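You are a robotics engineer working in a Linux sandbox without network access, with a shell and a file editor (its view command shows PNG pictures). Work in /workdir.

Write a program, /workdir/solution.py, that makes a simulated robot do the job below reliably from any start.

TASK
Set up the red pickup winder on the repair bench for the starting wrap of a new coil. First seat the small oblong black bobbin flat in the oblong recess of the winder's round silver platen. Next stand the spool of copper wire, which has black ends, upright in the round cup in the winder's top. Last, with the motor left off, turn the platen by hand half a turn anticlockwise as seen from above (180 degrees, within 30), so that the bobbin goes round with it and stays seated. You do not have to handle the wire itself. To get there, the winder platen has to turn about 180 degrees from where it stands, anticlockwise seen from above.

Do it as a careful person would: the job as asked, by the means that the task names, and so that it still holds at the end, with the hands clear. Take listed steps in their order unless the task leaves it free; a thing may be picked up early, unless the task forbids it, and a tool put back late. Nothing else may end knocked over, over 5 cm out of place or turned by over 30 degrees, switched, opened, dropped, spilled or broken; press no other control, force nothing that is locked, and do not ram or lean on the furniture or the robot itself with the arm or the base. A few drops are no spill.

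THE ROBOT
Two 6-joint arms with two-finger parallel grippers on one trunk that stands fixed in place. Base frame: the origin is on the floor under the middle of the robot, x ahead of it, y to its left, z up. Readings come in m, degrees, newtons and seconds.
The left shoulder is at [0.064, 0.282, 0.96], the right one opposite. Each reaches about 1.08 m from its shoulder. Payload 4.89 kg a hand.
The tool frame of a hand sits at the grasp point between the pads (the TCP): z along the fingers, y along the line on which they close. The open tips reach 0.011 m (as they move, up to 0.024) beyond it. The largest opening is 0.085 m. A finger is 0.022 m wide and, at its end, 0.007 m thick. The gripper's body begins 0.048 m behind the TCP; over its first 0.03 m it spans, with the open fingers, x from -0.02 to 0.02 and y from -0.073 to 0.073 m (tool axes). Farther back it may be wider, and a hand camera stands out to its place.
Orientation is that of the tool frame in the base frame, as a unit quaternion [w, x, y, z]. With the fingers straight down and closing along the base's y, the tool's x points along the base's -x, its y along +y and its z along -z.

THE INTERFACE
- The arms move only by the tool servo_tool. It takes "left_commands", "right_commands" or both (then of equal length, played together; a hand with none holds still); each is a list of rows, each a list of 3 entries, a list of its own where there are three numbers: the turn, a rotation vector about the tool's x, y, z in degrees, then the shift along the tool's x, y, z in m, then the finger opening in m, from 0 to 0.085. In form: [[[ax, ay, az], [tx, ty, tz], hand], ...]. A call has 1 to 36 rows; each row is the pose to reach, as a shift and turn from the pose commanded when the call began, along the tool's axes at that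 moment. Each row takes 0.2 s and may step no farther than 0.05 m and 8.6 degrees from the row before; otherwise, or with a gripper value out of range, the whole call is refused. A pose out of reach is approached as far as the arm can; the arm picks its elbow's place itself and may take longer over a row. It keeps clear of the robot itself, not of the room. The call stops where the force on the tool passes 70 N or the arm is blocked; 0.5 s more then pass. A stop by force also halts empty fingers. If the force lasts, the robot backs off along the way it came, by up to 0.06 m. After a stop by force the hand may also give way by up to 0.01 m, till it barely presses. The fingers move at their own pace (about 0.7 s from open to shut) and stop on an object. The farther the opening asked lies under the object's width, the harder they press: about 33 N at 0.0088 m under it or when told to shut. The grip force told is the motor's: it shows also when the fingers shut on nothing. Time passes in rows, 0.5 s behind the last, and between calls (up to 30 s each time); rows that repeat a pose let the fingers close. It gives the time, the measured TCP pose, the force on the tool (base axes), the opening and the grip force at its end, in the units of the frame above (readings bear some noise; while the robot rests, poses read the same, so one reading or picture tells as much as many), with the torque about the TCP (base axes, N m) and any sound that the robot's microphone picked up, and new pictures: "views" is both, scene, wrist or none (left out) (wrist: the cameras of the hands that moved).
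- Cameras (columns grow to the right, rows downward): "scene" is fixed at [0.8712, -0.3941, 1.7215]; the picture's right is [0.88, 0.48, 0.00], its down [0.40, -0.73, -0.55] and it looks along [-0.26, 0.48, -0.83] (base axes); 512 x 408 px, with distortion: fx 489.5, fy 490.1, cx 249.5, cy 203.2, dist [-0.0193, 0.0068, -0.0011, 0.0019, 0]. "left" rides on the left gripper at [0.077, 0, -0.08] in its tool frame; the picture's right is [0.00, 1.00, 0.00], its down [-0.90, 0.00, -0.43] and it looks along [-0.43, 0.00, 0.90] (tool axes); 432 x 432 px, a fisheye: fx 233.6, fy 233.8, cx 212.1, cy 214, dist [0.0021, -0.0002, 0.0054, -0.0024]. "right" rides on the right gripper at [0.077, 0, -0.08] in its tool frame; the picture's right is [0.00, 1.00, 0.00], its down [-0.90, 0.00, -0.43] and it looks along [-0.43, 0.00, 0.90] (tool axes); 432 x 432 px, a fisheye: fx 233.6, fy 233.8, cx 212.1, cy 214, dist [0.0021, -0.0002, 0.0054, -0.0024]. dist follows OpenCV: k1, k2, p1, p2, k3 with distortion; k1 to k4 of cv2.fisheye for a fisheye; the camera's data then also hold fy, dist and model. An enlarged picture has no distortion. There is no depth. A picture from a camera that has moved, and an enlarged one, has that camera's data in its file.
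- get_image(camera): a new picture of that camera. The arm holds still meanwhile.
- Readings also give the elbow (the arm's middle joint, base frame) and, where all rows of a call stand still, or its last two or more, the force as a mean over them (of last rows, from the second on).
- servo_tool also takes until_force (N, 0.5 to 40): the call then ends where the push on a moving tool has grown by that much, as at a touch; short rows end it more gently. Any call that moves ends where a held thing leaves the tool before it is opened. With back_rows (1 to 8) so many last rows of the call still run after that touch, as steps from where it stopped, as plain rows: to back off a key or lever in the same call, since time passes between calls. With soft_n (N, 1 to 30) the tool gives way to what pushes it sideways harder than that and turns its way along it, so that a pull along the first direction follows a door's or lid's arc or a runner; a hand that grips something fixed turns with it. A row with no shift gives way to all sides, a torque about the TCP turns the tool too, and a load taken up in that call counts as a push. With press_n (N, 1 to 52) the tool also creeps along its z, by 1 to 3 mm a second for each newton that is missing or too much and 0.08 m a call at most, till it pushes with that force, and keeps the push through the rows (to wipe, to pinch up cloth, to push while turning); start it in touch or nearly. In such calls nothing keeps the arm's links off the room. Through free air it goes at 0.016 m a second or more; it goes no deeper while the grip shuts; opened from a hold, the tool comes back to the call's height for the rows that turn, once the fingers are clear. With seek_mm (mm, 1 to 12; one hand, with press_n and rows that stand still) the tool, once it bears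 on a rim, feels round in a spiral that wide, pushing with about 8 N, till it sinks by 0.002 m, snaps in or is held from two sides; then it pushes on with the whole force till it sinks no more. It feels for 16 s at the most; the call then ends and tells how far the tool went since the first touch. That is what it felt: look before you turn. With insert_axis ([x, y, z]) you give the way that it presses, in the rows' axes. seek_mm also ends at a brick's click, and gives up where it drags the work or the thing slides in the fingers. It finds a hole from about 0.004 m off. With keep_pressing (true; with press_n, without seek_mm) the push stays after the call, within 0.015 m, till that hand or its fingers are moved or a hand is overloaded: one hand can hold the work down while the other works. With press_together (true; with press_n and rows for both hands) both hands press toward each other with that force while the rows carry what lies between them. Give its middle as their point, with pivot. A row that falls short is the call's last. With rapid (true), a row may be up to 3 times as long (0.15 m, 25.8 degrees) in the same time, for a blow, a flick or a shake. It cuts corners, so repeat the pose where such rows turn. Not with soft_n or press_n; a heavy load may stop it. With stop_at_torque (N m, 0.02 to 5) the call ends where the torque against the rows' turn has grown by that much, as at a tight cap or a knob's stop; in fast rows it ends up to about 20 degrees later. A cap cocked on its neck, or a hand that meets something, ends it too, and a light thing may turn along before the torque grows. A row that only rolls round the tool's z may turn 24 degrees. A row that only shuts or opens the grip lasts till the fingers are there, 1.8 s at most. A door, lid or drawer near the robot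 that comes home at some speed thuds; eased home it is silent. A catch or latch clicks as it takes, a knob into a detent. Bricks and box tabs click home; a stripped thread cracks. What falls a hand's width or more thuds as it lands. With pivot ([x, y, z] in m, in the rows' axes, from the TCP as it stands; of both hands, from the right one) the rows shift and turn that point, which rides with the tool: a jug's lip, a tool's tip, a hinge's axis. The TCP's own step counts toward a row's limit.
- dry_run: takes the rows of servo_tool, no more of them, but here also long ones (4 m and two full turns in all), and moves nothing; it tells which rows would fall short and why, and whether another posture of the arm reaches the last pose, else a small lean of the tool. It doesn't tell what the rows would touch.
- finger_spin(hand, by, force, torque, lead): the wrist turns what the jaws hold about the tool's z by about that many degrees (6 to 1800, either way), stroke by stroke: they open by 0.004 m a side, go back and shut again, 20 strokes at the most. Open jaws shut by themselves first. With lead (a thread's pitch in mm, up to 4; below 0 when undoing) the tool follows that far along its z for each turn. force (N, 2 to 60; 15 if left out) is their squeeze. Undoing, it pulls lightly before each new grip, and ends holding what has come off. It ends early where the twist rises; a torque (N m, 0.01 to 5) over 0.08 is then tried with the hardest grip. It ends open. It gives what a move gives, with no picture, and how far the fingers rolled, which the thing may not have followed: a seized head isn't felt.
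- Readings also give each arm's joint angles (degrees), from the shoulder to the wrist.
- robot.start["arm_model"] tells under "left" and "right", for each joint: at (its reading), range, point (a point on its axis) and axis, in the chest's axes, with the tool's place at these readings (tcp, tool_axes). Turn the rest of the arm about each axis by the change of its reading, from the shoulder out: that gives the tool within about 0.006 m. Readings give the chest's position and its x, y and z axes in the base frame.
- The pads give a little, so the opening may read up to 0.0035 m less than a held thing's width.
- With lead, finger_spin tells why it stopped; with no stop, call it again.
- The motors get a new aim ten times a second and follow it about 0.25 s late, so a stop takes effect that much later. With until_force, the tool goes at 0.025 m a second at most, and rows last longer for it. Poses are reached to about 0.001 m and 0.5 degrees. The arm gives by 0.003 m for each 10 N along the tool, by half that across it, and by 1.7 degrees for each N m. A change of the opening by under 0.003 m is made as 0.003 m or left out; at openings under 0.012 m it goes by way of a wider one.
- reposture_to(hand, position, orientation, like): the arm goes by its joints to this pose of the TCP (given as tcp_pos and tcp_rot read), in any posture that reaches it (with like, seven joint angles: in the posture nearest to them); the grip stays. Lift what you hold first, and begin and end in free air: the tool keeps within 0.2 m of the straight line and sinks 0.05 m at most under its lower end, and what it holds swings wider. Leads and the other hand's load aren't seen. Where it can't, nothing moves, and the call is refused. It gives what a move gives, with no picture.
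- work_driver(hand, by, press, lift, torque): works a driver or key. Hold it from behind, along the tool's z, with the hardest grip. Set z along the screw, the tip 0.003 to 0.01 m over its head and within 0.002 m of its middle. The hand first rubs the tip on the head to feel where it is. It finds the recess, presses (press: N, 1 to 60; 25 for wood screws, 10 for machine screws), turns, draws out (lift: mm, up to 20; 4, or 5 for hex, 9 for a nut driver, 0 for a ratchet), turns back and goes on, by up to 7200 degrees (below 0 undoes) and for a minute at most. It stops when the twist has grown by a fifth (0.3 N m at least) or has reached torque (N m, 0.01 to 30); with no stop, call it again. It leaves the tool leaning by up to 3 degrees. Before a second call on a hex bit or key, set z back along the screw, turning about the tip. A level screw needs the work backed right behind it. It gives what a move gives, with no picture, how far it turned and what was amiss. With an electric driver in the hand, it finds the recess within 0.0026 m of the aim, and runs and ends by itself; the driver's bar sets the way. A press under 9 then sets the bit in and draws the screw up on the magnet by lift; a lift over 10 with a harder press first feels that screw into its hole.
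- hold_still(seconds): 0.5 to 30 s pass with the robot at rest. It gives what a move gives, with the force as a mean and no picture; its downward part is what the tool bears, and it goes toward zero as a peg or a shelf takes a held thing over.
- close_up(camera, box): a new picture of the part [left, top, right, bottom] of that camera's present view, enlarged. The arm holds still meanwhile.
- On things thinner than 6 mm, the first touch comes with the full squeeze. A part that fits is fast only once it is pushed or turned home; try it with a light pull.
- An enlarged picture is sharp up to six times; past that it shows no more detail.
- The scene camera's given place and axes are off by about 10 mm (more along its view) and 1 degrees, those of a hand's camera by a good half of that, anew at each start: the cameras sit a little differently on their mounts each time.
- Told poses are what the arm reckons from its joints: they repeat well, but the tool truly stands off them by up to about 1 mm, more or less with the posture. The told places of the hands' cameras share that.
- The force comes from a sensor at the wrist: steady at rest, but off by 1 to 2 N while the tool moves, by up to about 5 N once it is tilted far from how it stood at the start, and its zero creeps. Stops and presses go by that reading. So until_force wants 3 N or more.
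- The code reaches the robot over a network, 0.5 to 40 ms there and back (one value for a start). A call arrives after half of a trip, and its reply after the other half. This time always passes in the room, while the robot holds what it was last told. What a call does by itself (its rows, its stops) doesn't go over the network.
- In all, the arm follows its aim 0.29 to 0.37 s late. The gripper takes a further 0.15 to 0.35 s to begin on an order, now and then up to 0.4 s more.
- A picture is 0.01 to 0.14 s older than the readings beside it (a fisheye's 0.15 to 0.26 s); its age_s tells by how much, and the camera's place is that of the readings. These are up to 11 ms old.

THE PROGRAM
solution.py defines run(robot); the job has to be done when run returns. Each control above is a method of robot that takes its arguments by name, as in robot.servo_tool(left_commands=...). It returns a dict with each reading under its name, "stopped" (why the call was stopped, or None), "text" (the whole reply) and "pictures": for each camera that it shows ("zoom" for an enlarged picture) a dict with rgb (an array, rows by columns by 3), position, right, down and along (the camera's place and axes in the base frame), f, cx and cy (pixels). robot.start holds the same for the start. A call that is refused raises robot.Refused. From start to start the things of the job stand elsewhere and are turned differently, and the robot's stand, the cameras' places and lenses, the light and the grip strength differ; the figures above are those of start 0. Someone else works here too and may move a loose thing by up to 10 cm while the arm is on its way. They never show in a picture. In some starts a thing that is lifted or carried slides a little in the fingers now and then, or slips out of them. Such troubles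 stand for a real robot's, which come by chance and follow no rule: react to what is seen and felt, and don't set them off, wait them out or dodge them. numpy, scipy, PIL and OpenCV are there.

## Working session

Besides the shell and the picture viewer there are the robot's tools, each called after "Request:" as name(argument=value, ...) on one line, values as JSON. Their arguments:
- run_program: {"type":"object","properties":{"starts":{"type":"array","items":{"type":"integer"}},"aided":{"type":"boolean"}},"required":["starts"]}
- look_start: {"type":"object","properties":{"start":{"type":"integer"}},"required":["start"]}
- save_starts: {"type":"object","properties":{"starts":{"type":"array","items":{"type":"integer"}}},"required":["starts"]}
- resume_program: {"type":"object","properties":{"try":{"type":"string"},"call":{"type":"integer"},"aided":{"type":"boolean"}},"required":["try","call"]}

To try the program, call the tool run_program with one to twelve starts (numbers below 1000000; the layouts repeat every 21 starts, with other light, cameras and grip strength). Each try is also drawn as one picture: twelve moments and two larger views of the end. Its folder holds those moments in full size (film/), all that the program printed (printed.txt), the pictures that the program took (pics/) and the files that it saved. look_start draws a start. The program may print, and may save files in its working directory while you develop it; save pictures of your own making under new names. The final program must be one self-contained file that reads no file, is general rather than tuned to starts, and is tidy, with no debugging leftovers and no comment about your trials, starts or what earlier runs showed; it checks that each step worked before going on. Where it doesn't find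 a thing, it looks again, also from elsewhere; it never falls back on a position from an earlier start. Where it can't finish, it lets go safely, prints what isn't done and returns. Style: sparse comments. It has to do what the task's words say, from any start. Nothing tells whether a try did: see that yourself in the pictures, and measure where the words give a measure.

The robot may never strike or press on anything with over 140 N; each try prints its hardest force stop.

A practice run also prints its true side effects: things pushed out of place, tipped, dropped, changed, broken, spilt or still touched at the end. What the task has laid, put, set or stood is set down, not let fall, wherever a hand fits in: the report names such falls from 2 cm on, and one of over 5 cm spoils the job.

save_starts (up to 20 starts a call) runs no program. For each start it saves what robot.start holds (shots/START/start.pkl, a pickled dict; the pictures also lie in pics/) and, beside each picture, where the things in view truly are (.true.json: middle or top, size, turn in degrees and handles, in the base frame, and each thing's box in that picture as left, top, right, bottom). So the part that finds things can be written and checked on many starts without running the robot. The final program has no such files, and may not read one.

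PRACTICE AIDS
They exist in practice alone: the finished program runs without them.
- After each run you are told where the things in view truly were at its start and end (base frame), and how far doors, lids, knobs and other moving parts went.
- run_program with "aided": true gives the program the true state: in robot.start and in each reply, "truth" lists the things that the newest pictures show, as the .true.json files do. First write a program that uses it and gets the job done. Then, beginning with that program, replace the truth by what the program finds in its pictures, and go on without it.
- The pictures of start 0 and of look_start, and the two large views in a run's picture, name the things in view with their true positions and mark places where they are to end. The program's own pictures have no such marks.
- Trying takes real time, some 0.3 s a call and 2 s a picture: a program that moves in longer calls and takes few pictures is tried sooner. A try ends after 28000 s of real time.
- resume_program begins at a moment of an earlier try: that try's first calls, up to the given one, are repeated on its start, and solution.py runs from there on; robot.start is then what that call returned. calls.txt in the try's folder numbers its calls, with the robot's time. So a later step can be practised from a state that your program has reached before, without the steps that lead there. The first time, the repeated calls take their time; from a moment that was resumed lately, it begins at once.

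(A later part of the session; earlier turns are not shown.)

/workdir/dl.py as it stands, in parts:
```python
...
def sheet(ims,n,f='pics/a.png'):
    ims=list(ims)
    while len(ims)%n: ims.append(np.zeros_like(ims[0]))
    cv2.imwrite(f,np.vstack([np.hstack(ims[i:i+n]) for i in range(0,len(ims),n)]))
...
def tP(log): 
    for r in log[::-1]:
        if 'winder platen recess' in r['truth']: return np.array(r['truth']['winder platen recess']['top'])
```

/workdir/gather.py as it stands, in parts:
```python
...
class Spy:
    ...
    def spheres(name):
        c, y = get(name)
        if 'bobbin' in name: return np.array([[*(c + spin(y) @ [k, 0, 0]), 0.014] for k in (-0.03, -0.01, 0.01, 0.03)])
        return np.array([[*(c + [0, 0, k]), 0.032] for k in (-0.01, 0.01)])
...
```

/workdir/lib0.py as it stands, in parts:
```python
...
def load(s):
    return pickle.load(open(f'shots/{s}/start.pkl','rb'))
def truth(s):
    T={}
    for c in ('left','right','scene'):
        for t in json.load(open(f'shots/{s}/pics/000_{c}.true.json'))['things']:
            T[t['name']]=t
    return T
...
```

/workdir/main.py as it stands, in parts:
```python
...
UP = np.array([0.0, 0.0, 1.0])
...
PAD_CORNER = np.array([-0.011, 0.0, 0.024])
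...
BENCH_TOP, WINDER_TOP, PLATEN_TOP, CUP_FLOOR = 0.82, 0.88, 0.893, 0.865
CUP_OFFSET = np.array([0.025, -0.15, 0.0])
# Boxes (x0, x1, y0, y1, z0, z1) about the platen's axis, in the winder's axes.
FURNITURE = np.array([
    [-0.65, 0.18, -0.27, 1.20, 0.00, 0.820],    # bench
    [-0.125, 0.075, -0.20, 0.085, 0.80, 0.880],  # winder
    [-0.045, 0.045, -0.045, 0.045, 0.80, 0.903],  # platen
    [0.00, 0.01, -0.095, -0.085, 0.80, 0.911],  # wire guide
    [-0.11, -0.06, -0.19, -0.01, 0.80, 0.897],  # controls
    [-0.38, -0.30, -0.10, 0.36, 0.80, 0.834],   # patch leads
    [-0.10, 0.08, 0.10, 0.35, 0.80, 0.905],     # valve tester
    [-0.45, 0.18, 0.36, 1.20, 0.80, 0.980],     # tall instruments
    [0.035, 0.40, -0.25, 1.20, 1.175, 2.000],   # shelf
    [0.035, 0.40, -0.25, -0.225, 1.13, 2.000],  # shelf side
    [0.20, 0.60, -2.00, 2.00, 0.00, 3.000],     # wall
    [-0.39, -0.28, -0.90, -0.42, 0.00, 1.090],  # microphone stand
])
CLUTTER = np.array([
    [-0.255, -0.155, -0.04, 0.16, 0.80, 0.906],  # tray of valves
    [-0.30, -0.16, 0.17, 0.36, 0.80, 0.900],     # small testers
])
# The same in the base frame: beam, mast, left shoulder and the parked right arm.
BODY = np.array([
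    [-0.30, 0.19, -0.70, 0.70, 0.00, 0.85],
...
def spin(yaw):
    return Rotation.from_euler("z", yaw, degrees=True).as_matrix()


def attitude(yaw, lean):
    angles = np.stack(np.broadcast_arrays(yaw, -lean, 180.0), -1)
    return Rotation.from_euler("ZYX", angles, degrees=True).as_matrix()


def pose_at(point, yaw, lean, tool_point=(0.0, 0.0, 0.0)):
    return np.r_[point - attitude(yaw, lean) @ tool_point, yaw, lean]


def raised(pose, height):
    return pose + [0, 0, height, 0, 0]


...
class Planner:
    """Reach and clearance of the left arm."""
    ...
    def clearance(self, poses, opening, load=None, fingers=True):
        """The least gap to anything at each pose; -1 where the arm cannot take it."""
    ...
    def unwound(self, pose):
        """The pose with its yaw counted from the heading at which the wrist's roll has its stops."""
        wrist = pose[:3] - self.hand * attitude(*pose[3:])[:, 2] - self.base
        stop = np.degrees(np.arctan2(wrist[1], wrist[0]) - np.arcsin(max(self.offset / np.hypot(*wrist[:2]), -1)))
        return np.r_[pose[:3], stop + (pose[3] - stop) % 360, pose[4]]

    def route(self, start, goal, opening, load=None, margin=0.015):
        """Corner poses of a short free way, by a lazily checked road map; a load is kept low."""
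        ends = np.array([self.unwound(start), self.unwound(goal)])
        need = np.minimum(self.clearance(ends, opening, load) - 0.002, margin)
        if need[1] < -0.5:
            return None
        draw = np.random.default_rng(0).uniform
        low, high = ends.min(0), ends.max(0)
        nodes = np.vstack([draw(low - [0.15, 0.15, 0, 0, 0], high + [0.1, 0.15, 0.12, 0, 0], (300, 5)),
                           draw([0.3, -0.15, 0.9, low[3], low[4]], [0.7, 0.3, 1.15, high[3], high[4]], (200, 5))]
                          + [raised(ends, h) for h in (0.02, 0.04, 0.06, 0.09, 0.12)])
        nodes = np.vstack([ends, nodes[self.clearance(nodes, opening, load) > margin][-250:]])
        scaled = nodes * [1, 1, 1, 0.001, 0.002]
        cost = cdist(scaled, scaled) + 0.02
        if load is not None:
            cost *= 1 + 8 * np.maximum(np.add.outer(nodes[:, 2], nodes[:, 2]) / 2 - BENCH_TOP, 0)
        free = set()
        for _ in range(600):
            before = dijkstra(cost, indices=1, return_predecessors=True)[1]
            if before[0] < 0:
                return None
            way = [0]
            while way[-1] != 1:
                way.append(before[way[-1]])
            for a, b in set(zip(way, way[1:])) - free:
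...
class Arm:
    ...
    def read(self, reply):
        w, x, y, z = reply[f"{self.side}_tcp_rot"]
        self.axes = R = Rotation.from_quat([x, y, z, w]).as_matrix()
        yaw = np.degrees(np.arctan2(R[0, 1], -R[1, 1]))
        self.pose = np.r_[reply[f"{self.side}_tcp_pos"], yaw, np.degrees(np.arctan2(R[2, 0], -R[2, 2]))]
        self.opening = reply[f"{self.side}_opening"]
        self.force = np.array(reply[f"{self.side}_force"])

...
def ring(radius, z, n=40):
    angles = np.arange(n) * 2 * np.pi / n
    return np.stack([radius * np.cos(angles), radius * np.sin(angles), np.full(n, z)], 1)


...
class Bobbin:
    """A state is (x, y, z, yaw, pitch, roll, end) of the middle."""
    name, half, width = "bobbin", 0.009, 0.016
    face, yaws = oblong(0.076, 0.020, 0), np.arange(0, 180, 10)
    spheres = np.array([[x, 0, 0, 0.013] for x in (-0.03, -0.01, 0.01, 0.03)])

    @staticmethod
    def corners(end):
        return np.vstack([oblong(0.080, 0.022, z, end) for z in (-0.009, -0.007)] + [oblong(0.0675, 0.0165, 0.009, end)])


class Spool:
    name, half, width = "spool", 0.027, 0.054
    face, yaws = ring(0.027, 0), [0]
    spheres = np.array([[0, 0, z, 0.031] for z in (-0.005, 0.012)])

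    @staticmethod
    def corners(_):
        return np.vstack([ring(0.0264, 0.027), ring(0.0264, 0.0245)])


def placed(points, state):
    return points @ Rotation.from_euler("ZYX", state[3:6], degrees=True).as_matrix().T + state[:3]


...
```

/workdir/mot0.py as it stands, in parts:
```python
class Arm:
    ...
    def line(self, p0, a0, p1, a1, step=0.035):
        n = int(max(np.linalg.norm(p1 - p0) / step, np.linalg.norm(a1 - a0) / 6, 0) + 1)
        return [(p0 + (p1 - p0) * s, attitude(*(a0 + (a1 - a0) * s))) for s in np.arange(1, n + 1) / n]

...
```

View /workdir/pics/a.png

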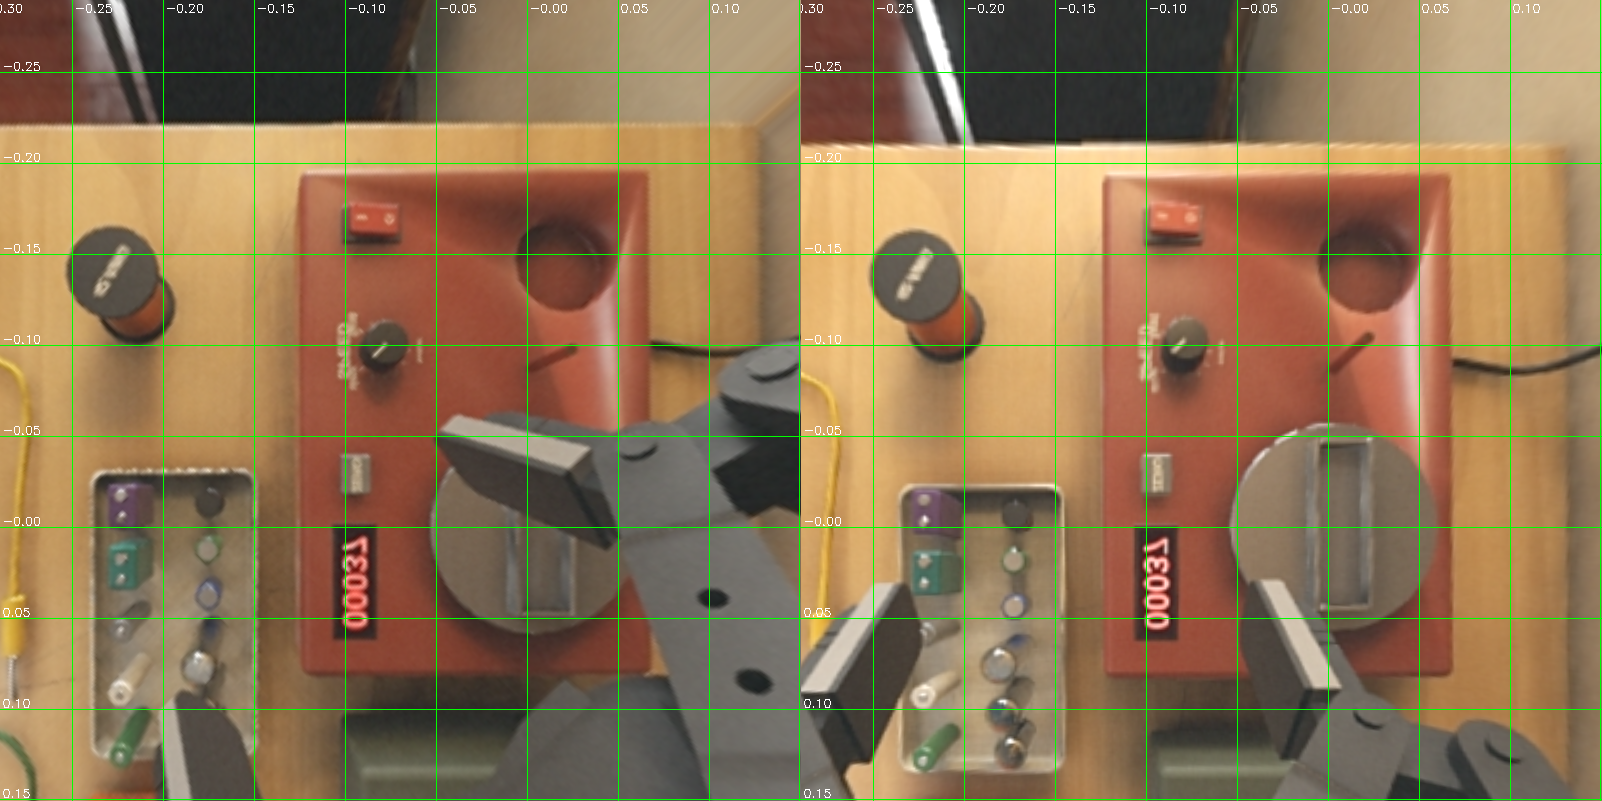

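```bash
cd /workdir && python - <<'E'
s=open('src/a_head.py').read()
a=s.index('FURNITURE = ');b=s.index('# The same in the base')
s=s[:a]+'''FURNITURE = np.array([
    [-0.65, 0.18, -0.27, 1.20, 0.00, 0.820],      # bench
    [-0.125, 0.075, -0.20, 0.085, 0.80, 0.880],   # winder
    [-0.045, 0.045, -0.045, 0.045, 0.80, 0.903],  # platen
    [0.00, 0.01, -0.095, -0.085, 0.80, 0.911],    # wire guide
    [-0.105, -0.065, -0.115, -0.02, 0.80, 0.897],  # knob and button
    [0.035, 0.40, -0.25, 1.20, 1.175, 2.000],     # shelf
    [0.035, 0.40, -0.25, -0.225, 1.13, 2.000],    # shelf side
    [0.20, 0.60, -2.00, 2.00, 0.00, 3.000],       # wall
    [-0.39, -0.28, -0.90, -0.42, 0.00, 1.090],    # microphone stand
])
CLUTTER = np.array([
    [-0.38, -0.30, -0.10, 0.36, 0.80, 0.834],     # patch leads
    [-0.105, -0.07, -0.185, -0.155, 0.80, 0.893],  # run switch
    [-0.255, -0.155, -0.04, 0.16, 0.80, 0.906],   # tray of valves
    [-0.30, -0.16, 0.17, 0.36, 0.80, 0.900],      # small testers
    [-0.10, 0.08, 0.10, 0.35, 0.80, 0.905],       # valve tester
    [-0.45, 0.18, 0.36, 1.20, 0.80, 0.980],       # tall instruments
])
'''+s[b:]
open('src/a_head.py','w').write(s)
s=open('src/b_arm.py').read()
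a=s.index('    def route(');b=s.index('        free = set()')
s=s[:a]+'''    def over(self, points, boxes, rim=0.0):
        local = ((points[..., :3] - self.winder[0]) @ spin(self.winder[1]))[..., None, :2]
        return ((local > boxes[:, 0:4:2] - rim) & (local < boxes[:, 1:4:2] + rim)).all(-1).any(-1)

    def risk(self, points):
        """A careful carry stays low, and away from the clutter and the bench's edge."""
        return (1 + 15 * np.maximum(points[..., 2] - BENCH_TOP, 0) + 6 * self.over(points, CLUTTER, 0.035)
                + 12 * ~self.over(points, FURNITURE[:1], -0.08))

    def route(self, start, goal, opening, load=None, margin=0.015):
        """Corner poses of a short free way, by a lazily checked road map."""
        ends = np.array([self.unwound(start), self.unwound(goal)])
        need = np.minimum(self.clearance(ends, opening, load) - 0.002, margin)
        if need[1] < -0.5:
            return None
        draw = np.random.default_rng(0).uniform
        low, high = ends.min(0), ends.max(0)
        nodes = draw(low - [0.1, 0.15, 0, 0, 0], high + [0.05, 0.1, 0.12, 0, 0], (400, 5))
        if load is not None:
            for height in np.arange(0.14, -0.01, -0.02):
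                lower = np.c_[nodes[:, :2], np.full(len(nodes), low[2] + height), nodes[:, 3:]]
                nodes = np.where(self.clearance(lower, opening, load)[:, None] > margin + 0.002, lower, nodes)
        nodes = np.vstack([nodes, draw([0.3, -0.15, 0.9, low[3], low[4]], [0.7, 0.3, 1.15, high[3], high[4]], (100, 5))]
                          + [raised(ends, h) for h in (0.02, 0.04, 0.06, 0.09, 0.12)])
        nodes = np.vstack([ends, nodes[self.clearance(nodes, opening, load) > margin][-350:]])
        scaled = nodes * [1, 1, 1, 0.001, 0.002]
        cost = cdist(scaled, scaled) + 0.02
        if load is not None:
            cost *= np.mean([self.risk(t * nodes[:, None] + (1 - t) * nodes) for t in np.linspace(0.04, 0.96, 12)], 0)
'''+s[b:]
open('src/b_arm.py','w').write(s)
s=open('src/d_find.py').read()
s=s.replace("spheres = np.array([[0, 0, z, 0.031] for z in (-0.005, 0.012)])","spheres = np.c_[np.vstack([ring(0.018, -0.016, 6), ring(0.018, 0.016, 6)]), np.full(12, 0.012)]")
s=s.replace("np.array([[x, 0, 0, 0.013] for x in (-0.03, -0.01, 0.01, 0.03)])","np.array([[x, 0, 0, 0.012] for x in (-0.03, -0.01, 0.01, 0.03)])")
open('src/d_find.py','w').write(s)
E
cat src/a_head.py src/b_arm.py src/c_see.py src/d_find.py > main.py
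cat > t7.py <<'E'
from dl import *
from lib0 import load,truth
import time
ims=[]
for st in range(21):
    T=truth(st);pl=Planner(load(st));P=np.array(T['winder platen recess']['top']);pl.winder=P,0.0
    im=np.full((330,430,3),255,np.uint8);px=lambda p:(int((p[0]+0.68)*500),int((0.36-p[1])*500))
    for b in np.vstack([FURNITURE[:5],CLUTTER]): cv2.rectangle(im,px(b[[0,2]]),px(b[[1,3]]),(150,150,150))
    S_={}
    for n,K in ((B,Bobbin),(S,Spool)):
        if n in T: S_[n]=np.c_[placed(K.spheres[:,:3],np.r_[T[n]['centre'],T[n]['yaw'],0,0]),K.spheres[:,3]]
    pl.loose=dict(S_);msg=''
    for n,K,tg,yp,op,tool,up,leans,col in ((B,Bobbin,P+[-0.035,0,0.009+0.03],270,0.05,PAD_CORNER,0.003,(55,50,60),(255,0,0)),(S,Spool,P*[1,1,0]+CUP_OFFSET+[0,0,0.88+0.027+0.02],315,0.085,(0,0,0),0.019,(50,55,45,60),(0,0,255))):
        if n not in T: continue
        c=np.array(T[n]['centre']);y=T[n]['yaw'];del pl.loose[n]
        for lean in leans:
            cand=np.array([pose_at(c+up*UP,a,lean,tool) for a in ([y,y+180] if n==B else range(0,360,15))])
            gap=np.min([pl.clearance(raised(cand,h),op,fingers=False) for h in (0,0.04,0.08)],0)
            if gap.max()>0.006: break
        else: msg+=' nograsp '+n;continue
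        g=cand[np.argmax(np.minimum(gap,0.02)*1e4-np.abs(np.array([pl.unwound(k)[3] for k in cand])-yp))]
        ld=S_[n].copy();ld[:,:3]=(ld[:,:3]-g[:3])@attitude(*g[3:])
        t0=time.time();way=pl.route(raised(g,0.022),pose_at(tg+up*UP,yp,lean,tool),K.width,ld);dt=time.time()-t0
        if way is None: msg+=' noway '+n;continue
        msg+=' | %s lean %d t %.1f n %d'%(K.name,lean,dt,len(way))
        for a,b in zip(way,way[1:]): cv2.line(im,px(a[:3]-P),px(b[:3]-P),col,1,cv2.LINE_AA)
        for a in way: cv2.putText(im,'%d/%d'%((a[2]-g[2])*1000,a[3]),px(a[:3]-P),0,0.33,col,1)
    cv2.putText(im,str(st),(5,20),0,0.6,(0,0,0),1);ims.append(im);print(st,msg)
sheet(ims[:16],4)
E
OMP_NUM_THREADS=1 python t7.py
```

```text
0  | bobbin lean 55 t 1.2 n 4 | spool lean 50 t 2.3 n 5
1  | bobbin lean 55 t 1.1 n 5 | spool lean 50 t 2.7 n 5
2  | bobbin lean 55 t 1.4 n 5 | spool lean 50 t 1.6 n 5
3  | bobbin lean 55 t 1.8 n 4 | spool lean 50 t 2.0 n 5
4  | bobbin lean 55 t 1.3 n 5 noway copper wire spool
5  | bobbin lean 55 t 1.1 n 6 | spool lean 50 t 2.0 n 5
6  nograsp pickup bobbin | spool lean 50 t 1.9 n 5
7  | bobbin lean 55 t 1.6 n 6 | spool lean 50 t 2.5 n 6
8  | bobbin lean 55 t 1.3 n 6 | spool lean 50 t 2.2 n 7
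9  | bobbin lean 55 t 1.2 n 5 | spool lean 50 t 1.8 n 7
10  | bobbin lean 55 t 1.0 n 5 | spool lean 50 t 1.2 n 5
11  | bobbin lean 55 t 1.3 n 5 | spool lean 50 t 2.1 n 6
12  nograsp pickup bobbin | spool lean 50 t 2.7 n 7
13  | bobbin lean 55 t 1.4 n 5 | spool lean 50 t 1.8 n 7
14  | bobbin lean 55 t 3.6 n 5 | spool lean 50 t 2.2 n 4
15  | bobbin lean 50 t 2.4 n 6 | spool lean 50 t 2.1 n 7
16  nograsp pickup bobbin | spool lean 50 t 2.1 n 4
17  | bobbin lean 50 t 1.4 n 5 | spool lean 50 t 1.7 n 5
18  | bobbin lean 55 t 1.8 n 5 | spool lean 50 t 1.7 n 5
19  | bobbin lean 50 t 1.4 n 5 | spool lean 50 t 1.7 n 6
20  | bobbin lean 55 t 1.4 n 5 | spool lean 50 t 1.9 n 6
```

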